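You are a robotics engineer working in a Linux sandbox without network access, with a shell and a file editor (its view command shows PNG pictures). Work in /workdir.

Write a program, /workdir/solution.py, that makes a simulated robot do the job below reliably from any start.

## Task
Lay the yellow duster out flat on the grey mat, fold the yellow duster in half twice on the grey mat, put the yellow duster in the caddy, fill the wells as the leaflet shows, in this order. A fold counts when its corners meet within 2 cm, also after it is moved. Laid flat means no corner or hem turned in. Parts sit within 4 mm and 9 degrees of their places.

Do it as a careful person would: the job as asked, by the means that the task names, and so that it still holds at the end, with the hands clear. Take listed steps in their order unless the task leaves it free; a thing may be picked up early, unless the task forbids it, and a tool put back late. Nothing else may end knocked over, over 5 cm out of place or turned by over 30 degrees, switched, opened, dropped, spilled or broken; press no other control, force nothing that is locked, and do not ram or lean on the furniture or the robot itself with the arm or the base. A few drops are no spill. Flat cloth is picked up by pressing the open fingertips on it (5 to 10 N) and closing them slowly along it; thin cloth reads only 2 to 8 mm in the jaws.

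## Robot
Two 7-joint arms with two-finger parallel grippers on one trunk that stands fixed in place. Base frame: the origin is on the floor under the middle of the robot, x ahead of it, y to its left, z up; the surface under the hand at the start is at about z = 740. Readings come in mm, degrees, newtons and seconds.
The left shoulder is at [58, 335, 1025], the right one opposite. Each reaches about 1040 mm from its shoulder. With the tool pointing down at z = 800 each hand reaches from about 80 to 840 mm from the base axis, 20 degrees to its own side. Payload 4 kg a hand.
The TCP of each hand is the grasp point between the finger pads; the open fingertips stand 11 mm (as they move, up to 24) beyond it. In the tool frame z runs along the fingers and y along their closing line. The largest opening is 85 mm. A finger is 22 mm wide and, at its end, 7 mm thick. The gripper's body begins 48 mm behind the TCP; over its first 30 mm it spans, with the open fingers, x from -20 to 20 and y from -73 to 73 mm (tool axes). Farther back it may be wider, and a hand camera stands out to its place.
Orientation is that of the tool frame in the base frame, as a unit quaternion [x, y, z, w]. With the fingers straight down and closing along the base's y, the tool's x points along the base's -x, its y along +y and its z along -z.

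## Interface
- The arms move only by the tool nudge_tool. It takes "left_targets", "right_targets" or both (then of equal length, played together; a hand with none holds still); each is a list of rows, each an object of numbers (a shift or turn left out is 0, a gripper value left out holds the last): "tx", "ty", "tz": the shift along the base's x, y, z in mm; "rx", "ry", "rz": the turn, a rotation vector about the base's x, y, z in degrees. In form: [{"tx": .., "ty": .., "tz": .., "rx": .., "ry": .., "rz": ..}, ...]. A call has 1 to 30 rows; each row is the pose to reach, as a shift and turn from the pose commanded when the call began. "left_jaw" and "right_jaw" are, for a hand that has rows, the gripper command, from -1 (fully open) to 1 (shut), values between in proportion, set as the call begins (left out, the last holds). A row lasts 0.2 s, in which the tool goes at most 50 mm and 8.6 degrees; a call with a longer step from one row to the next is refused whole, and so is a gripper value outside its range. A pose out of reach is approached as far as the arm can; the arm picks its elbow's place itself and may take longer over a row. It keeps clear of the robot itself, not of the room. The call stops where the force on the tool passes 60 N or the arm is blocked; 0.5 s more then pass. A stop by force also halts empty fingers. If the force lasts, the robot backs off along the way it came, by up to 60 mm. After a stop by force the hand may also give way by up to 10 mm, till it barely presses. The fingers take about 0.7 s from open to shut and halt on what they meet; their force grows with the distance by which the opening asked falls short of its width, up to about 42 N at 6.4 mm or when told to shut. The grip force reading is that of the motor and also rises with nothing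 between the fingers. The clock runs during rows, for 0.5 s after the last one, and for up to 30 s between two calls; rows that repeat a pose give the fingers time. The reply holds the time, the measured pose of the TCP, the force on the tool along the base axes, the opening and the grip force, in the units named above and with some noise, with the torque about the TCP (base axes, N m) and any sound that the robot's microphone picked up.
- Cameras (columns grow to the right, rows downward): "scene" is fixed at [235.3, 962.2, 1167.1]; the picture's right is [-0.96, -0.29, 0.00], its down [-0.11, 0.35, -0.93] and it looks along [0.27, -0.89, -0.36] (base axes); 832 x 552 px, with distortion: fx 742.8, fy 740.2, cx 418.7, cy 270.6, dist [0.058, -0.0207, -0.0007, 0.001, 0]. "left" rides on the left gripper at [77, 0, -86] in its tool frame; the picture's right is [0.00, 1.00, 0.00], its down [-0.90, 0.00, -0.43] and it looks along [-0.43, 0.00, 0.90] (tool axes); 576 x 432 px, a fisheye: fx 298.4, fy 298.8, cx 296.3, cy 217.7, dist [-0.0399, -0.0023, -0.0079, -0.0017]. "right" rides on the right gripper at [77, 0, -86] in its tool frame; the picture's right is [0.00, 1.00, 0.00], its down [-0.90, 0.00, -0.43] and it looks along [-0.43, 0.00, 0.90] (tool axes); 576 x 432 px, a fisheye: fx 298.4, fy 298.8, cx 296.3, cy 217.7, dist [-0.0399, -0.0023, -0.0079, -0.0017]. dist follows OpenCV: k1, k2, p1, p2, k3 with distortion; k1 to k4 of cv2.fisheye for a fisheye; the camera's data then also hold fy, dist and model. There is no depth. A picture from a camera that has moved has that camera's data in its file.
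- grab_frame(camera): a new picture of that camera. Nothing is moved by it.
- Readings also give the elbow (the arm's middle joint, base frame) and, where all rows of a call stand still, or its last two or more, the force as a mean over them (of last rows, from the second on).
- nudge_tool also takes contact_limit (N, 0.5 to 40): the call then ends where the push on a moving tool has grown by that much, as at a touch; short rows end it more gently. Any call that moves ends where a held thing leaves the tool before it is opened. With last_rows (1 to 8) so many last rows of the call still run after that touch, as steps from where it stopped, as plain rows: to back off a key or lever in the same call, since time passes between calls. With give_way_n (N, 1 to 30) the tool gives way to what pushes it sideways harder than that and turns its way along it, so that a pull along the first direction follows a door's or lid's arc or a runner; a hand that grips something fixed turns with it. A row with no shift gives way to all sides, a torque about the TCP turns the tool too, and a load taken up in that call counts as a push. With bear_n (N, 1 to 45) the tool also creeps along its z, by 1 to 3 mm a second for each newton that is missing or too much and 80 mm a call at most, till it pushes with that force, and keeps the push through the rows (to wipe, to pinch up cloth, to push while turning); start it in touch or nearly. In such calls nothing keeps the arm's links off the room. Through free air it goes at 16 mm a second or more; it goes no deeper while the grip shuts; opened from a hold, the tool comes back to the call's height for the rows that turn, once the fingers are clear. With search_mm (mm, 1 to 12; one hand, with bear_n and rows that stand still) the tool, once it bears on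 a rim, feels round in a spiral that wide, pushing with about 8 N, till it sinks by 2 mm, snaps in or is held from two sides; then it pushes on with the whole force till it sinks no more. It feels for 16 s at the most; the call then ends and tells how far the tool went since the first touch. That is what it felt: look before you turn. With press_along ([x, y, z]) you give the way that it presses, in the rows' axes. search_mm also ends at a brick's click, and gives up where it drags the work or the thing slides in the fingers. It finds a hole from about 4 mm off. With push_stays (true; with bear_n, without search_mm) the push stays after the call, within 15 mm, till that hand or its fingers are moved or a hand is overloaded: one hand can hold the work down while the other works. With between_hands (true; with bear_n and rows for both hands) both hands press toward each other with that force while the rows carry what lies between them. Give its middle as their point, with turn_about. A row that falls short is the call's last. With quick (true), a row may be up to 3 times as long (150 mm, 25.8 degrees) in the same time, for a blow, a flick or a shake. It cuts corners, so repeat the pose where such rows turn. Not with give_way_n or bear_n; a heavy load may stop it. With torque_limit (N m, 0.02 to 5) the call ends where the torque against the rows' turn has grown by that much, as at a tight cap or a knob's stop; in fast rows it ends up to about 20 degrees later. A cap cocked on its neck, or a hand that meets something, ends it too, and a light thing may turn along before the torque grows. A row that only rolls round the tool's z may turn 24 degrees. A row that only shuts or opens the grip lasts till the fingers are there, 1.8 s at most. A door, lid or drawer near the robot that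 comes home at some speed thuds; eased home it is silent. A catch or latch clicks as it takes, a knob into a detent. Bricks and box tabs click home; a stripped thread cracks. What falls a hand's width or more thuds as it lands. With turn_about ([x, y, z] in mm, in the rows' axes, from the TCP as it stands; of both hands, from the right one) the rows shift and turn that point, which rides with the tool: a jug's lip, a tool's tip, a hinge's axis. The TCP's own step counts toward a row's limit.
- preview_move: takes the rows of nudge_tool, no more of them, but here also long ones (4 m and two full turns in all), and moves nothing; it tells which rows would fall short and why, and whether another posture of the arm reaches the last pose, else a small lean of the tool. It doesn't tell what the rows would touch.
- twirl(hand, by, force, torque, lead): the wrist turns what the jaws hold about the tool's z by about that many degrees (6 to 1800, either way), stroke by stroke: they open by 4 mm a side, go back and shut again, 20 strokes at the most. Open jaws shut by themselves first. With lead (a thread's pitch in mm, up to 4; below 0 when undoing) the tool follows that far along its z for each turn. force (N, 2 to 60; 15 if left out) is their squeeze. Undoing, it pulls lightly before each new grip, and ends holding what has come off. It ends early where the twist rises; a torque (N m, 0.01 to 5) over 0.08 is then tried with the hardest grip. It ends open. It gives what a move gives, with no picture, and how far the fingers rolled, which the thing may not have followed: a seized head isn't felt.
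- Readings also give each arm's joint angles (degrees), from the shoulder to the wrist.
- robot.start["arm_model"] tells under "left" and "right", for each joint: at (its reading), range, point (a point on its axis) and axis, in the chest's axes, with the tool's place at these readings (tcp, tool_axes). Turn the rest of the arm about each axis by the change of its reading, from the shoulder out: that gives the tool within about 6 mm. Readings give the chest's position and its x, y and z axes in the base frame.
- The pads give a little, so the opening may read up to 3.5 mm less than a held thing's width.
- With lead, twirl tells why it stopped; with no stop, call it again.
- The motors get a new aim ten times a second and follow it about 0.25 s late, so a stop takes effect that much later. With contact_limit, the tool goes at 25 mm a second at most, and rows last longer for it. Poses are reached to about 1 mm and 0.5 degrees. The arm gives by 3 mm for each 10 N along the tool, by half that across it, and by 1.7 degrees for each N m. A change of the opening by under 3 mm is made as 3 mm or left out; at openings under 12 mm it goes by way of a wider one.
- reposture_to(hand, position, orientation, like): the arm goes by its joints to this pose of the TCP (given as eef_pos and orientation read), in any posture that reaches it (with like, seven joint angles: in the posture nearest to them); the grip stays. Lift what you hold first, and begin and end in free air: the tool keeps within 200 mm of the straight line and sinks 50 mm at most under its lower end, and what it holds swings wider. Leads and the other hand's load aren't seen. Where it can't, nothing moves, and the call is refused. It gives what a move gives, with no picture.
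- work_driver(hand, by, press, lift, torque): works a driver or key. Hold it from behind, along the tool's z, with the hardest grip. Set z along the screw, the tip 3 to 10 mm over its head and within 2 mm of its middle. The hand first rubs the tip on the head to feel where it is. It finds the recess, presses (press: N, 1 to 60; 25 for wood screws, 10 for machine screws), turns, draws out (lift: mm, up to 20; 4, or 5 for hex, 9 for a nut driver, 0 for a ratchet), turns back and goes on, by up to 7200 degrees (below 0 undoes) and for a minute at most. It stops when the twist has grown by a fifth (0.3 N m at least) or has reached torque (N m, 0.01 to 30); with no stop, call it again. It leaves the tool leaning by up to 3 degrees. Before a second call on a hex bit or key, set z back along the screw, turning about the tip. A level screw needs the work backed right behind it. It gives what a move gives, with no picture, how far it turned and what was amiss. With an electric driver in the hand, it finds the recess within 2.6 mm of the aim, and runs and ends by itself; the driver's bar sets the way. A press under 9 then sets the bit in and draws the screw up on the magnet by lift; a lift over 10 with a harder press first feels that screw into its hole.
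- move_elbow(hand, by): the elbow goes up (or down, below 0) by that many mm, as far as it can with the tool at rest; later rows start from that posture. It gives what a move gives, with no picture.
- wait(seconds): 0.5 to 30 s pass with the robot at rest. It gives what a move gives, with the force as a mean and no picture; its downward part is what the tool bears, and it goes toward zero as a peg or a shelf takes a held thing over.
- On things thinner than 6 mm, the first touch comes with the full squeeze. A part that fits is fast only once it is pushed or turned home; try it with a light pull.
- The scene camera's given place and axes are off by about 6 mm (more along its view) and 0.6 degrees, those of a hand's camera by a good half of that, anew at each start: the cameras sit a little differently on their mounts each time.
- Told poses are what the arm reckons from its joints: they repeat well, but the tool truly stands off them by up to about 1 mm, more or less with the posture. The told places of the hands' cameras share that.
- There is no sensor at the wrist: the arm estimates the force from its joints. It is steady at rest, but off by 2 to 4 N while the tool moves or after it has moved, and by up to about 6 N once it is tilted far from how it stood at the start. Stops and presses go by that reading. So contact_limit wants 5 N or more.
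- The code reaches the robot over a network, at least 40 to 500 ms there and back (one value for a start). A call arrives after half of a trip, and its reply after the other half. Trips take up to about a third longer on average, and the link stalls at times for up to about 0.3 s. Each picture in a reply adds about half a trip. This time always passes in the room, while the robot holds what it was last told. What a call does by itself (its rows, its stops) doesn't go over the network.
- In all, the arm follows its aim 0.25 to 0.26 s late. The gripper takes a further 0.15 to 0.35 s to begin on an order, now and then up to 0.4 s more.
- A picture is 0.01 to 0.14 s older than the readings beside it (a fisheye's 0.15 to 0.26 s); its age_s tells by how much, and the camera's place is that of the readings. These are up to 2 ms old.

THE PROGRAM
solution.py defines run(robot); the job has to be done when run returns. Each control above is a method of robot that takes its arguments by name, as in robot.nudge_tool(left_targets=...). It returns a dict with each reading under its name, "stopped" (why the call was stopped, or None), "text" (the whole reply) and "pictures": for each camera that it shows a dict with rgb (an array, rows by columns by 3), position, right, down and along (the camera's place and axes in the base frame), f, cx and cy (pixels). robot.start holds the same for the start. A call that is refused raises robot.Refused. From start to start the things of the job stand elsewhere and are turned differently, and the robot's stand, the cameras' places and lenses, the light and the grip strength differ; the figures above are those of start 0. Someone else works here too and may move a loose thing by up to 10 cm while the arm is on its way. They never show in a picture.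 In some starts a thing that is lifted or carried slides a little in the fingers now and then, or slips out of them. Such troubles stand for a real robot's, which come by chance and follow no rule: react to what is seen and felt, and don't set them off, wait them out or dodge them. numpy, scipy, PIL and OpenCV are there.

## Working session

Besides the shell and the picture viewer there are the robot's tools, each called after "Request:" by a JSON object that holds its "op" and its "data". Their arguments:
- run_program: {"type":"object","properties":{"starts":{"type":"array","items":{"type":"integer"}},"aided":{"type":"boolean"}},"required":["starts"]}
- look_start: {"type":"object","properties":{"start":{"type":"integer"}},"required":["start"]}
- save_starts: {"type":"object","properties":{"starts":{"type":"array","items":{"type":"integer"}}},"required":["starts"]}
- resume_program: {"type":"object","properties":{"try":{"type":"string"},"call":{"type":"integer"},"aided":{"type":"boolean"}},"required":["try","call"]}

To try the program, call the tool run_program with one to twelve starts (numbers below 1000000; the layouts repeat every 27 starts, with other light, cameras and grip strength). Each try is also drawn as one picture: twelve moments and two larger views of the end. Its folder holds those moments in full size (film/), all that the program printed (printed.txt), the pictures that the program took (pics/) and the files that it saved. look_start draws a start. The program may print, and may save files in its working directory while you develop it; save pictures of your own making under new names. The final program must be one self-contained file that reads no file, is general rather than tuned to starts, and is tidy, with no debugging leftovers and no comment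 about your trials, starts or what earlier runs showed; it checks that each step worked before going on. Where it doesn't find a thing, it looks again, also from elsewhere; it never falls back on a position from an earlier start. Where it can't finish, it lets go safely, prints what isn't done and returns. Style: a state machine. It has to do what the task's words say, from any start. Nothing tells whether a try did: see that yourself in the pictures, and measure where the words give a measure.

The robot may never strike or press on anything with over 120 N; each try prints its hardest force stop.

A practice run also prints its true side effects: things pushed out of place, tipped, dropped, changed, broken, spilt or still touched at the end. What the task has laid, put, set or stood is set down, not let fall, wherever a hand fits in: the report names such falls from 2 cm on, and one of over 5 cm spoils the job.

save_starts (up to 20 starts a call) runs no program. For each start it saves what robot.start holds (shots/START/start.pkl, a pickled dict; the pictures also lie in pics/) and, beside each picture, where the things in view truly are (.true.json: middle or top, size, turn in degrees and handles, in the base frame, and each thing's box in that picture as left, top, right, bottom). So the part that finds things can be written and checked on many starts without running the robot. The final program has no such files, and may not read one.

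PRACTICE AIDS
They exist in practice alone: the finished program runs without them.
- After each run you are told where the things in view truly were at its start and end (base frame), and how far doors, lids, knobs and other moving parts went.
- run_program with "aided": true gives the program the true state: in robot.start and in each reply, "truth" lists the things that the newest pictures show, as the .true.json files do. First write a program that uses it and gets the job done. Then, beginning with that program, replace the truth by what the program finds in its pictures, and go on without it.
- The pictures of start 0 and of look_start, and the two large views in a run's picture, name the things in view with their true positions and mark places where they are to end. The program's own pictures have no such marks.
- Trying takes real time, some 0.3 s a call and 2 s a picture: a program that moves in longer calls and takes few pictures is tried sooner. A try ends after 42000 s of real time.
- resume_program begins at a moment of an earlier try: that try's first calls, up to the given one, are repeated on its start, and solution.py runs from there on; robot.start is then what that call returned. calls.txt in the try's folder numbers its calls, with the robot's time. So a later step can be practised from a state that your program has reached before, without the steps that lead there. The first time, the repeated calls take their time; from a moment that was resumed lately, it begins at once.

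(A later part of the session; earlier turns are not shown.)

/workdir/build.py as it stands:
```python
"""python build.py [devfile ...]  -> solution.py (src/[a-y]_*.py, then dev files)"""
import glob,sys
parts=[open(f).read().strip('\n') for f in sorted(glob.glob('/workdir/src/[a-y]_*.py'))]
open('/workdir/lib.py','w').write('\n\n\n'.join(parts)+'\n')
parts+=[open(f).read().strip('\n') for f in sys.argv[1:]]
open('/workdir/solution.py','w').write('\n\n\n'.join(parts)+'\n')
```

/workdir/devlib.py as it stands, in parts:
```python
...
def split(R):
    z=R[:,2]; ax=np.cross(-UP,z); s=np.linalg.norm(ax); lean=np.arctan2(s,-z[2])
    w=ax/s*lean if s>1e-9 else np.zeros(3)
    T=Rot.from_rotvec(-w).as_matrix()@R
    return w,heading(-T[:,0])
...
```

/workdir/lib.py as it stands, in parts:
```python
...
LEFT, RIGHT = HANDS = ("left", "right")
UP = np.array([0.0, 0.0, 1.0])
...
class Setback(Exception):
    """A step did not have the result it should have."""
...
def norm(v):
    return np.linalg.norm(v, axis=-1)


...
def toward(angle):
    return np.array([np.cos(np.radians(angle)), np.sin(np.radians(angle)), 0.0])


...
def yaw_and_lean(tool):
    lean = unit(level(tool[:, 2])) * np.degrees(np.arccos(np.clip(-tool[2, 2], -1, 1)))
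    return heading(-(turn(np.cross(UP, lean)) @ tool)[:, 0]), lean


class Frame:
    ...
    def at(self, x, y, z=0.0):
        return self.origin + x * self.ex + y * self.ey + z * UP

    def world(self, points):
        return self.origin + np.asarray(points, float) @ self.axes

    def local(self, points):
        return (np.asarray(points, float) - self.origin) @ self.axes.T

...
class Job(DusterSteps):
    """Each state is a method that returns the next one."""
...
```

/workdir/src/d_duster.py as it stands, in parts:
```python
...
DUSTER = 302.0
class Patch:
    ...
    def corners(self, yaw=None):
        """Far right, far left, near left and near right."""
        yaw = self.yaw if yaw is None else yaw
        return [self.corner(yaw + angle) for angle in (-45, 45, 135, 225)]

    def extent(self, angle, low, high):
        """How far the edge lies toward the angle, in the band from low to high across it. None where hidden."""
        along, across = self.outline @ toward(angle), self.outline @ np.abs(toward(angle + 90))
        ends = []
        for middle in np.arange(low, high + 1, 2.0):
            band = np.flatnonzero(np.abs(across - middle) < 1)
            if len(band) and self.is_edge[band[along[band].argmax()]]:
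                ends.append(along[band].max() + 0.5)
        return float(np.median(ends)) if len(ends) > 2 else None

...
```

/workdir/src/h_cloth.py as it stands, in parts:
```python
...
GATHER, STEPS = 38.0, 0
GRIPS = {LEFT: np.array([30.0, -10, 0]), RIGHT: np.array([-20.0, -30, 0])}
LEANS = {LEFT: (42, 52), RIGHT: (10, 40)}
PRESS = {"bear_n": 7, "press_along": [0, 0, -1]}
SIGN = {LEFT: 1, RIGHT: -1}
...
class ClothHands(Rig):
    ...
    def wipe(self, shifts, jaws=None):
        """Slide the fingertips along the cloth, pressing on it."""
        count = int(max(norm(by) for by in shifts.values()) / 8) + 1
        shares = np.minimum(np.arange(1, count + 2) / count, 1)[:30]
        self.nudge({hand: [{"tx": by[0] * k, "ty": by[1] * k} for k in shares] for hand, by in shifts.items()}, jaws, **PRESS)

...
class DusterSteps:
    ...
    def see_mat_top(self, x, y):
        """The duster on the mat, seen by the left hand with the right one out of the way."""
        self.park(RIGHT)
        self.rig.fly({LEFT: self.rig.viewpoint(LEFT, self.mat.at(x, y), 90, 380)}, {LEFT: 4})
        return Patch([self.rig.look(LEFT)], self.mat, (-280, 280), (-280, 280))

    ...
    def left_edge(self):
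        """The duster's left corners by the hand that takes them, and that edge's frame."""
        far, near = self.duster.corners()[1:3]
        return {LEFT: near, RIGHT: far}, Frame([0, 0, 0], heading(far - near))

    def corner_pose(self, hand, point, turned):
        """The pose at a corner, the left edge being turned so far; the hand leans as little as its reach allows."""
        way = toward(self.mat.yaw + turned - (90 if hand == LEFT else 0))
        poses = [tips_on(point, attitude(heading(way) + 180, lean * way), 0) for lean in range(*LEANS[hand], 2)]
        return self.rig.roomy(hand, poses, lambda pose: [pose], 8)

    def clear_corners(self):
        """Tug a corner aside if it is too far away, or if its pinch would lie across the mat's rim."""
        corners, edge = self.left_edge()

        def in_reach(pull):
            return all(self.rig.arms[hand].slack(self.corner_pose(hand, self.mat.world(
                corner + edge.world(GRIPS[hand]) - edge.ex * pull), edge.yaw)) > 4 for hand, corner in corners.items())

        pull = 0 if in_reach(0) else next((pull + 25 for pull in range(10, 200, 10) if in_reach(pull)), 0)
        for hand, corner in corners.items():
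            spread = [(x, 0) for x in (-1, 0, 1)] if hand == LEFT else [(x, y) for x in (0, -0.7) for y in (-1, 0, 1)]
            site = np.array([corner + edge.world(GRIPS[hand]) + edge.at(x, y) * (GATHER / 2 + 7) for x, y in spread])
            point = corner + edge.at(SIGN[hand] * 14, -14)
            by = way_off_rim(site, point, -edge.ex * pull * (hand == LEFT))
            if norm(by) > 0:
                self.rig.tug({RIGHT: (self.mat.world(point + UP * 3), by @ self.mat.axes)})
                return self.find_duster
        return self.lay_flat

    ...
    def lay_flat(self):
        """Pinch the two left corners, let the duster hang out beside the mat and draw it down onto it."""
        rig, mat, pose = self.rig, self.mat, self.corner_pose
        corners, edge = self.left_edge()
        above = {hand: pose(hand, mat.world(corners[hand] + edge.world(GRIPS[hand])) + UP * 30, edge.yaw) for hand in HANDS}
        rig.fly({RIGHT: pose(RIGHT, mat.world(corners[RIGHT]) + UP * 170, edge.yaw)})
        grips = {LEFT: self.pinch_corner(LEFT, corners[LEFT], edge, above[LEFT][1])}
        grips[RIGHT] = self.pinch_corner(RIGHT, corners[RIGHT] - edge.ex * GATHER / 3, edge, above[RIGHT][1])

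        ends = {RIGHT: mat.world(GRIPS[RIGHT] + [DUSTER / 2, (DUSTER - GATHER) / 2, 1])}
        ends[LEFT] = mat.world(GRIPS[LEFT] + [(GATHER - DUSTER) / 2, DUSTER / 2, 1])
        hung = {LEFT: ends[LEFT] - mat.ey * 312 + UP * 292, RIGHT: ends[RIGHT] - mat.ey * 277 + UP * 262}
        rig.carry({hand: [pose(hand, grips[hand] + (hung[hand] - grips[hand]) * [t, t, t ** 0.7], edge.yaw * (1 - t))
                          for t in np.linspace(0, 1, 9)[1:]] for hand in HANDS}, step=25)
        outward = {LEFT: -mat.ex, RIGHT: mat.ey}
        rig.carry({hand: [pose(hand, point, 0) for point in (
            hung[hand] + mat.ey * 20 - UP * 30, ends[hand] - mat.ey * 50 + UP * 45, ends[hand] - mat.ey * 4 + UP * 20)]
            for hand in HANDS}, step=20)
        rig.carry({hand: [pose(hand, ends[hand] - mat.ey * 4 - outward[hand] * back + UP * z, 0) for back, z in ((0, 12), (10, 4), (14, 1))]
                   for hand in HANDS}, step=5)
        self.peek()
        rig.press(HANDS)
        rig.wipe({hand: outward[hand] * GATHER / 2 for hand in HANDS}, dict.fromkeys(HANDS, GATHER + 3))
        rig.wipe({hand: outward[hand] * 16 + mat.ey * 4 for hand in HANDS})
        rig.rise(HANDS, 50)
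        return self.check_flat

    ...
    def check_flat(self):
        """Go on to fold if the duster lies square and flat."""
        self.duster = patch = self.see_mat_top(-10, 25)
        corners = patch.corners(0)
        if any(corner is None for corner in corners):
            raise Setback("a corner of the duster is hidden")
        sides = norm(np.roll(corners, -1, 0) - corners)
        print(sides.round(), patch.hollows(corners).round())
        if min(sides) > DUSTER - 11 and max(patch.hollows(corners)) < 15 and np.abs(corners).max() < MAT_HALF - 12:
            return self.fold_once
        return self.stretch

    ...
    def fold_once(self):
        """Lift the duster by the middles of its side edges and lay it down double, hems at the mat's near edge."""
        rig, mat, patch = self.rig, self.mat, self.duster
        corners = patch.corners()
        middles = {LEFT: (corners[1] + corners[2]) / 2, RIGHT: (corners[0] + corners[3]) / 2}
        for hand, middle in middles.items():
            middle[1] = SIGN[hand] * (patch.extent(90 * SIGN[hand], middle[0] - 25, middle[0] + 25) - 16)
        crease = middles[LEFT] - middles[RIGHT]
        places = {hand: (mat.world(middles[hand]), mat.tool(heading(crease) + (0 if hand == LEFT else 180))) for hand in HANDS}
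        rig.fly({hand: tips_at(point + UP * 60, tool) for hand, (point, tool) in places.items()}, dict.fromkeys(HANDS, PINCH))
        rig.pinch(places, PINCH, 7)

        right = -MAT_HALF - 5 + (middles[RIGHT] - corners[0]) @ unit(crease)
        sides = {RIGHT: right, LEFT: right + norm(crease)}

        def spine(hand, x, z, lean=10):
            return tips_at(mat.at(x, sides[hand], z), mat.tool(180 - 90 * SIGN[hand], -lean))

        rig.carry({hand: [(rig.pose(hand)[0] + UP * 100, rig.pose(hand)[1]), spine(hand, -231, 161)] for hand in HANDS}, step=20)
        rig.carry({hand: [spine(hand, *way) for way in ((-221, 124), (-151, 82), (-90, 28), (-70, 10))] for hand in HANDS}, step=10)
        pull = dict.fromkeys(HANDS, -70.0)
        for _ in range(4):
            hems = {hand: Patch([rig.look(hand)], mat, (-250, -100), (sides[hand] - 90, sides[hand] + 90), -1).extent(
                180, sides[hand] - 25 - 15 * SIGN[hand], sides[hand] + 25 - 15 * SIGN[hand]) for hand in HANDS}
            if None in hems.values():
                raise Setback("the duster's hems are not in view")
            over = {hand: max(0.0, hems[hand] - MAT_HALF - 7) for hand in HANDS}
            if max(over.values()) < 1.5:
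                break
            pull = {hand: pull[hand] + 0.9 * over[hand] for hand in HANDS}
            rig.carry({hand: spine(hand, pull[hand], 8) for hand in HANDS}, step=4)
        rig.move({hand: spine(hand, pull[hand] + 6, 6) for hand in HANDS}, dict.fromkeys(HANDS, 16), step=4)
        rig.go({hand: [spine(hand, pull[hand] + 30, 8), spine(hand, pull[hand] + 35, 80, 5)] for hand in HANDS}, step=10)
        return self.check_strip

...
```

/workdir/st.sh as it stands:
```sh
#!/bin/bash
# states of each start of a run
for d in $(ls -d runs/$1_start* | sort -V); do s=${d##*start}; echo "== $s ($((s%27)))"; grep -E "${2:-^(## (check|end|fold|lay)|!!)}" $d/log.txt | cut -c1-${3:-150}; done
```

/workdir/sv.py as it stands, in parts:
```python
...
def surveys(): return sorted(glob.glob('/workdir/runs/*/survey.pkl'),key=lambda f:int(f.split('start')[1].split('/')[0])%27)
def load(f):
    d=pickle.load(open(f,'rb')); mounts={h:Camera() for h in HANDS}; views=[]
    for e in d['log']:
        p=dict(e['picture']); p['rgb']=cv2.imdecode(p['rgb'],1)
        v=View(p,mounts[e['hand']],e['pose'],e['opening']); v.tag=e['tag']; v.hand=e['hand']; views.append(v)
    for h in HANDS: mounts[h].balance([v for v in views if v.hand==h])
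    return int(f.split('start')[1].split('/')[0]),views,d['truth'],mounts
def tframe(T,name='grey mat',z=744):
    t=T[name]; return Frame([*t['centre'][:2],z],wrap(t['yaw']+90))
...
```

View /workdir/v/a.png

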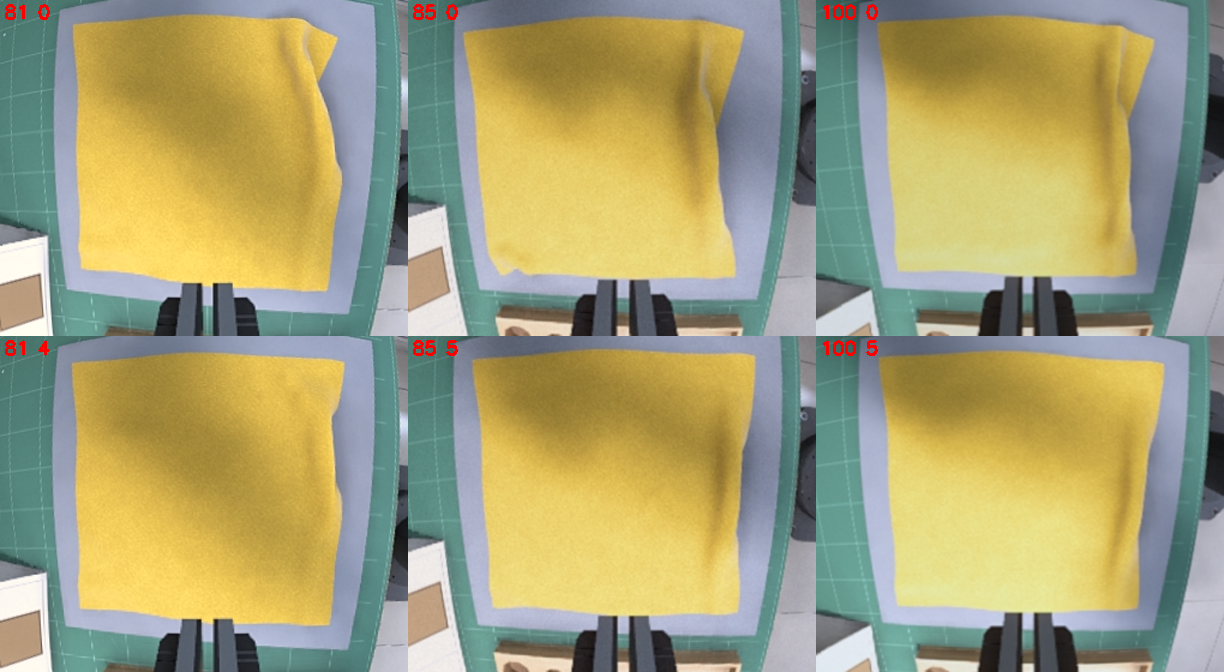

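```bash
cd /workdir; python - <<'E'
p='src/h_cloth.py'; s=open(p).read()
s=s.replace("GRIPS = {LEFT: np.array([30.0, -10, 0]),","GRIPS = {LEFT: np.array([23.0, -23, 0]),")
s=s.replace("LEANS = {LEFT: (42, 52), RIGHT: (10, 40)}","PLEATS = {LEFT: -45, RIGHT: 0}\nLEANS = {LEFT: (10, 50), RIGHT: (10, 40)}")
s=s.replace("toward(self.mat.yaw + turned - (90 if hand == LEFT else 0))","toward(self.mat.yaw + turned + PLEATS[hand])")
s=s.replace('''            spread = [(x, 0) for x in (-1, 0, 1)] if hand == LEFT else [(x, y) for x in (0, -0.7) for y in (-1, 0, 1)]
            site = np.array([corner + edge.world(GRIPS[hand]) + edge.at(x, y) * (GATHER / 2 + 7) for x, y in spread])
''','''            site = corner + edge.world([GRIPS[hand] + toward(PLEATS[hand] + 90) * across * (GATHER / 2 + 7) - [drawn, 0, 0]
                                        for across in (-1, 0, 1) for drawn in (0, 14 * (hand == RIGHT))])
''')
s=s.replace('''        ends = {RIGHT: mat.world(GRIPS[RIGHT] + [DUSTER / 2, (DUSTER - GATHER) / 2, 1])}
        ends[LEFT] = mat.world(GRIPS[LEFT] + [(GATHER - DUSTER) / 2, DUSTER / 2, 1])
        hung = {LEFT: ends[LEFT] - mat.ey * 312 + UP * 292, RIGHT: ends[RIGHT] - mat.ey * 277 + UP * 262}
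''','''        outward = {LEFT: toward(mat.yaw + 135), RIGHT: mat.ey}
        ends = {hand: mat.world(GRIPS[hand] + [-SIGN[hand] * DUSTER / 2, DUSTER / 2, 1]) - outward[hand] * GATHER / 2 for hand in HANDS}
        hung = {hand: ends[hand] - mat.ey * 280 + UP * (mat.local(ends[hand])[1] + 160) for hand in HANDS}
''')
s=s.replace('''        outward = {LEFT: -mat.ex, RIGHT: mat.ey}
''','')
s=s.replace("ends[hand] - mat.ey * 4 - outward[hand] * back + UP * z","ends[hand] - mat.ey * (4 + back) + UP * z")
s=s.replace("rig.wipe({hand: outward[hand] * 16 + mat.ey * 4 for hand in HANDS})","rig.wipe(dict.fromkeys(HANDS, mat.ey * 18))")
s=s.replace("self.duster = patch = self.see_mat_top(-10, 25)","self.duster = patch = self.see_mat_top(-10, 45)")
s=s.replace('''            middle[1] = SIGN[hand] * (patch.extent(90 * SIGN[hand], middle[0] - 25, middle[0] + 25) - 16)
''','''            middle[1] = SIGN[hand] * (patch.extent(90 * SIGN[hand], middle[0] - 35, middle[0] + 35) - 16)
''')
open(p,'w').write(s)
p='src/d_duster.py'; s=open(p).read()
s=s.replace('''in the band from low to high across it. None where hidden."""''','''in the band from low to high across it."""''')
s=s.replace('''        return float(np.median(ends)) if len(ends) > 2 else None''','''        if len(ends) < 3:
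            raise Setback("an edge of the duster is hidden")
        return float(np.median(ends))''')
open(p,'w').write(s)
p='src/h_cloth.py'; s=open(p).read()
s=s.replace('''            if None in hems.values():
                raise Setback("the duster's hems are not in view")
''','')
open(p,'w').write(s)
E
python build.py dev/log.py; cat > dev/_rim.py <<'E'
from sv import *
import types
start=pickle.load(open('shots/0/start.pkl','rb'))
class R: pass
r=R(); r.start=start
for f in surveys():
    d=pickle.load(open(f,'rb')); T=d['truth']; s=int(f.split('start')[1].split('/')[0])
    j=Job(r); j.mat=tframe(T); C=j.mat.local(T['yellow duster']['own_corners'])
    j.duster=types.SimpleNamespace(corners=lambda:list(C))
    out=[]
    j.rig.tug=lambda t: out.append(t[RIGHT][1][:2].round())
    j.clear_corners(); corners,edge=j.left_edge()
    L=[round(norm(yaw_and_lean(j.corner_pose(h,j.mat.world(corners[h]+edge.world(GRIPS[h]))+UP*30,edge.yaw)[1])[1])) for h in HANDS]
    print(s%27,L,*out,end='; ')
E
python -c "exec(open('dev/_rim.py').read())"
```

```text
0 [36, 16] [-12. -21.]; 1 [10, 10]; 2 [24, 10] [-21.  12.]; 3 [18, 10]; 4 [32, 38] [-41.  -9.]; 5 [10, 10]; 6 [34, 14]; 7 [12, 10] [ -6. -10.]; 8 [26, 28]; 9 [42, 12]; 10 [38, 10]; 11 [46, 10]; 12 [10, 10] [17. 32.]; 13 [24, 28]; 14 [40, 32]; 15 [10, 10] [-18.   0.]; 16 [18, 20]; 17 [48, 10]; 18 [34, 16]; 19 [18, 10]; 20 [18, 10]; 21 [40, 28]; 22 [40, 20]; 23 [10, 10]; 24 [10, 10] [15. 26.]; 25 [22, 10] [30. -1.]; 26 [28, 26] [ 1. 24.]; 
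```

Request:
{"op": "run_program", "data": {"starts": [81,85,90,100], "aided": true}}

```text
start 81: the program ran to its end; ended at 251 s after 108 calls; force stops 0; side effects: none; picture: runs/075_start81/film.png
truly, at the start (base frame, mm): yellow duster middle [739.0, -464.0, 741.0], its own corners [[927.0, -582.0, 741.0], [858.0, -287.0, 742.0], [562.0, -350.0, 744.0], [630.0, -644.0, 738.0]], 100% lying open; grey mat top [545.0, -169.0, 744.0], turned -91.0 degrees; caddy top [466.0, 158.0, 746.0], turned -89.0 degrees; caddy middle [515.0, 159.0, 755.0], turned -89.0 degrees; silver paint bottle middle [384.0, 324.0, 783.0], turned 54.0 degrees; gold paint bottle middle [563.0, 388.0, 783.0], turned -92.0 degrees; black paint bottle middle [565.0, 322.0, 783.0], turned 179.0 degrees; white glue bottle middle [426.0, 380.0, 792.0], turned -155.0 degrees; red paint dauber middle [505.0, 299.0, 776.0], turned -138.0 degrees; blue paint dauber middle [513.0, 457.0, 751.0], turned 176.0 degrees; green paint dauber middle [411.0, 445.0, 770.0], turned -172.0 degrees; orange paint dauber middle [483.0, 378.0, 776.0], turned -108.0 degrees; bottle board middle [523.0, 361.0, 743.0], turned -93.0 degrees; grey mat middle [545.0, -169.0, 742.0], turned -91.0 degrees; caddy leaflet middle [871.0, 126.0, 873.0], turned -99.0 degrees
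truly, at the end (base frame, mm): yellow duster middle [433.0, -119.0, 749.0], its own corners [[370.0, -80.0, 750.0], [367.0, -58.0, 745.0], [357.0, -56.0, 748.0], [369.0, -44.0, 759.0]], 27% lying open; grey mat top [545.0, -169.0, 744.0], turned -91.0 degrees; caddy top [466.0, 158.0, 746.0], turned -89.0 degrees; caddy middle [515.0, 159.0, 755.0], turned -89.0 degrees; silver paint bottle middle [384.0, 324.0, 783.0], turned 54.0 degrees; gold paint bottle middle [563.0, 388.0, 783.0], turned -92.0 degrees; black paint bottle middle [565.0, 322.0, 783.0], turned 179.0 degrees; white glue bottle middle [426.0, 380.0, 792.0], turned -155.0 degrees; red paint dauber middle [505.0, 299.0, 776.0], turned -138.0 degrees; blue paint dauber middle [513.0, 457.0, 751.0], turned 176.0 degrees; green paint dauber middle [411.0, 445.0, 770.0], turned -172.0 degrees; orange paint dauber middle [483.0, 378.0, 776.0], turned -108.0 degrees; grey mat middle [545.0, -169.0, 742.0], turned -91.0 degrees
[297. 294. 298. 300.] [ 9. 12.  3.  6.]

start 85: the program ran to its end; ended at 285 s after 131 calls; force stops 0; side effects: none; picture: runs/075_start85/film.png
truly, at the start (base frame, mm): yellow duster middle [841.0, -373.0, 740.0], its own corners [[994.0, -533.0, 741.0], [1001.0, -231.0, 742.0], [698.0, -218.0, 741.0], [691.0, -520.0, 741.0]], 100% lying open; grey mat top [635.0, -36.0, 744.0], turned -90.0 degrees; caddy top [581.0, 270.0, 746.0], turned -90.0 degrees; caddy middle [630.0, 270.0, 755.0], turned -90.0 degrees; silver paint bottle middle [824.0, 425.0, 755.0], turned 91.0 degrees; gold paint bottle middle [724.0, 511.0, 783.0], turned 77.0 degrees; black paint bottle middle [653.0, 533.0, 783.0], turned -126.0 degrees; white glue bottle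 middle [486.0, 496.0, 792.0], turned 146.0 degrees; red paint dauber middle [534.0, 386.0, 770.0], turned 103.0 degrees; blue paint dauber middle [526.0, 446.0, 776.0], turned 13.0 degrees; green paint dauber middle [452.0, 444.0, 751.0], turned -96.0 degrees; orange paint dauber middle [694.0, 387.0, 770.0], turned 22.0 degrees; grey mat middle [635.0, -36.0, 742.0], turned -90.0 degrees
truly, at the end (base frame, mm): yellow duster middle [519.0, 15.0, 748.0], its own corners [[461.0, 102.0, 762.0], [434.0, 57.0, 742.0], [437.0, 59.0, 748.0], [471.0, 89.0, 758.0]], 28% lying open; grey mat top [635.0, -35.0, 744.0], turned -90.0 degrees; caddy top [581.0, 270.0, 746.0], turned -90.0 degrees; caddy middle [630.0, 270.0, 755.0], turned -90.0 degrees; silver paint bottle middle [824.0, 425.0, 755.0], turned 91.0 degrees; gold paint bottle middle [724.0, 511.0, 783.0], turned 77.0 degrees; black paint bottle middle [653.0, 533.0, 783.0], turned -126.0 degrees; white glue bottle middle [486.0, 496.0, 792.0], turned 146.0 degrees; red paint dauber middle [534.0, 386.0, 770.0], turned 103.0 degrees; blue paint dauber middle [526.0, 446.0, 776.0], turned 13.0 degrees; green paint dauber middle [452.0, 444.0, 751.0], turned -96.0 degrees; orange paint dauber middle [694.0, 387.0, 770.0], turned 22.0 degrees; grey mat middle [635.0, -35.0, 742.0], turned -90.0 degrees
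[299. 283. 278. 303.] [ 8. 27. 25.  3.]
[298. 282. 292. 297.] [ 5. 31.  9.  4.]
[298. 291. 295. 301.] [ 9. 16.  9.  6.]
[298. 295. 296. 297.] [ 7. 14.  8.  6.]

start 90: the program ran to its end; ended at 177 s after 89 calls; force stops 0; side effects: sk cloth is still touched; picture: runs/075_start90/film.png
truly, at the start (base frame, mm): yellow duster middle [714.0, -508.0, 741.0], its own corners [[901.0, -626.0, 741.0], [831.0, -332.0, 742.0], [535.0, -398.0, 741.0], [627.0, -639.0, 768.0]], 100% lying open; grey mat top [588.0, -142.0, 744.0], turned -90.0 degrees; caddy top [539.0, 159.0, 746.0], turned -90.0 degrees; caddy middle [588.0, 159.0, 755.0], turned -90.0 degrees; silver paint bottle middle [627.0, 378.0, 783.0], turned 75.0 degrees; gold paint bottle middle [518.0, 357.0, 783.0], turned -142.0 degrees; black paint bottle middle [614.0, 430.0, 783.0], turned 176.0 degrees; white glue bottle middle [695.0, 343.0, 792.0], turned 29.0 degrees; red paint dauber middle [422.0, 399.0, 751.0], turned 85.0 degrees; blue paint dauber middle [469.0, 442.0, 776.0], turned 94.0 degrees; green paint dauber middle [737.0, 434.0, 770.0], turned 46.0 degrees; orange paint dauber middle [625.0, 327.0, 776.0], turned -13.0 degrees; grey mat middle [588.0, -142.0, 742.0], turned -90.0 degrees; bottle board middle [598.0, 376.0, 743.0], turned -99.0 degrees
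truly, at the end (base frame, mm): yellow duster middle [591.0, -139.0, 746.0], its own corners [[726.0, -297.0, 745.0], [737.0, 2.0, 747.0], [453.0, 9.0, 750.0], [460.0, -289.0, 745.0]], 94% lying open; grey mat top [588.0, -142.0, 744.0], turned -90.0 degrees; caddy top [539.0, 159.0, 746.0], turned -90.0 degrees; caddy middle [588.0, 159.0, 755.0], turned -90.0 degrees; silver paint bottle middle [627.0, 378.0, 783.0], turned 75.0 degrees; gold paint bottle middle [518.0, 357.0, 783.0], turned -142.0 degrees; black paint bottle middle [614.0, 430.0, 783.0], turned 176.0 degrees; white glue bottle middle [695.0, 343.0, 792.0], turned 29.0 degrees; red paint dauber middle [422.0, 399.0, 751.0], turned 85.0 degrees; blue paint dauber middle [469.0, 442.0, 776.0], turned 94.0 degrees; green paint dauber middle [737.0, 434.0, 770.0], turned 46.0 degrees; orange paint dauber middle [625.0, 327.0, 776.0], turned -13.0 degrees; grey mat middle [588.0, -142.0, 742.0], turned -90.0 degrees; caddy leaflet middle [903.0, 185.0, 873.0], turned -90.0 degrees; bottle board middle [598.0, 376.0, 743.0], turned -99.0 degrees
[297. 284. 283. 298.] [ 8. 16. 15.  3.]
[293. 287. 285. 290.] [ 5. 12. 13.  4.]
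[295. 290. 287. 298.] [ 8. 11. 11.  6.]
[294. 296. 287. 299.] [ 8.  8. 14.  5.]
[295. 297. 293. 298.] [8. 6. 8. 7.]
fold_once: the left hand does not hold the duster

start 100: the program ran to its end; ended at 81 s after 34 calls; force stops 0; side effects: sk cloth is still touched; picture: runs/075_start100/film.png
truly, at the start (base frame, mm): yellow duster middle [697.0, -361.0, 740.0], its own corners [[893.0, -461.0, 741.0], [796.0, -174.0, 742.0], [508.0, -271.0, 741.0], [620.0, -462.0, 753.0]], 99% lying open; grey mat top [545.0, -10.0, 744.0], turned -91.0 degrees; caddy top [478.0, 308.0, 746.0], turned -91.0 degrees; caddy middle [527.0, 307.0, 755.0], turned -91.0 degrees; silver paint bottle middle [575.0, 460.0, 783.0], turned -141.0 degrees; gold paint bottle middle [688.0, 628.0, 755.0], turned -18.0 degrees; black paint bottle middle [490.0, 525.0, 783.0], turned 73.0 degrees; white glue bottle middle [737.0, 480.0, 757.0], turned 93.0 degrees; red paint dauber middle [538.0, 433.0, 751.0], turned 64.0 degrees; blue paint dauber middle [425.0, 527.0, 776.0], turned -22.0 degrees; green paint dauber middle [632.0, 546.0, 776.0], turned -180.0 degrees; orange paint dauber middle [345.0, 501.0, 751.0], turned -89.0 degrees; grey mat middle [545.0, -10.0, 742.0], turned -91.0 degrees; bottle board middle [530.0, 520.0, 743.0], turned -90.0 degrees; caddy leaflet middle [866.0, 366.0, 873.0], turned -96.0 degrees
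truly, at the end (base frame, mm): yellow duster middle [640.0, -293.0, 792.0], its own corners [[833.0, -360.0, 741.0], [746.0, -189.0, 868.0], [481.0, -233.0, 883.0], [572.0, -361.0, 741.0]], 66% lying open; grey mat top [545.0, -10.0, 744.0], turned -91.0 degrees; caddy top [478.0, 308.0, 746.0], turned -91.0 degrees; caddy middle [527.0, 307.0, 755.0], turned -91.0 degrees; silver paint bottle middle [575.0, 460.0, 783.0], turned -141.0 degrees; gold paint bottle middle [688.0, 628.0, 755.0], turned -18.0 degrees; black paint bottle middle [490.0, 525.0, 783.0], turned 73.0 degrees; white glue bottle middle [737.0, 480.0, 757.0], turned 93.0 degrees; red paint dauber middle [538.0, 433.0, 751.0], turned 64.0 degrees; blue paint dauber middle [425.0, 527.0, 776.0], turned -22.0 degrees; green paint dauber middle [632.0, 546.0, 776.0], turned -180.0 degrees; orange paint dauber middle [345.0, 501.0, 751.0], turned -89.0 degrees; grey mat middle [545.0, -10.0, 742.0], turned -91.0 degrees
lay_flat: a move with the duster was stopped: out of reach
```

```bash
cd /workdir; bash st.sh 075 '^(## (check|end)|!!)' | sed 's/, /,/g'
```

```text
== 81 (0)
## check_flat 55 [[148,-153,1],[147,145,3],[-143,156,17],[-152,-139,1]] top 17 open 1.00
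## check_strip 87 [[-185,-192,0],[-180,109,1],[-167,125,7],[-181,-177,2]] top 15 open 0.52
## check_packet 105 [[-177,87,6],[-180,109,1],[-191,110,4],[-179,123,15]] top 24 open 0.27
## end 108 [[-177,87,6],[-180,109,1],[-191,110,4],[-179,123,15]] top 24 open 0.27
== 85 (4)
## check_flat 51 [[166,-154,1],[141,147,3],[-138,127,18],[-138,-148,1]] top 24 open 0.92
## check_flat 60 [[162,-153,1],[141,147,3],[-141,146,3],[-138,-148,1]] top 21 open 0.96
## check_flat 68 [[159,-151,1],[151,149,4],[-141,146,5],[-144,-151,1]] top 18 open 0.98
## check_flat 77 [[156,-152,1],[148,149,4],[-147,147,4],[-144,-151,1]] top 16 open 0.99
## check_strip 107 [[-182,-195,0],[-196,105,-1],[-179,117,3],[-179,-183,1]] top 14 open 0.53
## check_packet 128 [[-175,138,18],[-202,93,-2],[-199,95,4],[-165,125,14]] top 24 open 0.28
## end 131 [[-175,138,18],[-202,93,-2],[-199,95,4],[-165,125,14]] top 24 open 0.28
== 90 (9)
## check_flat 41 [[169,-155,1],[147,145,3],[-134,133,22],[-132,-148,1]] top 22 open 0.95
## check_flat 49 [[161,-153,1],[147,145,2],[-141,139,8],[-131,-147,1]] top 12 open 0.95
## check_flat 57 [[158,-145,1],[151,153,3],[-139,142,8],[-142,-147,1]] top 11 open 0.97
## check_flat 65 [[156,-147,1],[148,152,2],[-147,150,7],[-145,-139,1]] top 12 open 0.97
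## check_flat 73 [[155,-146,1],[150,153,3],[-147,149,7],[-146,-145,1]] top 8 open 1.00
!! fold_once the left hand does not hold the duster
## end 89 [[139,-153,1],[148,146,3],[-136,151,6],[-127,-147,1]] top 16 open 0.94
== 100 (19)
!! lay_flat a move with the duster was stopped: out of reach
## end 34 [[297,-343,-3],[206,-173,124],[-58,-224,139],[36,-350,-3]] top 149 open 0.66
```

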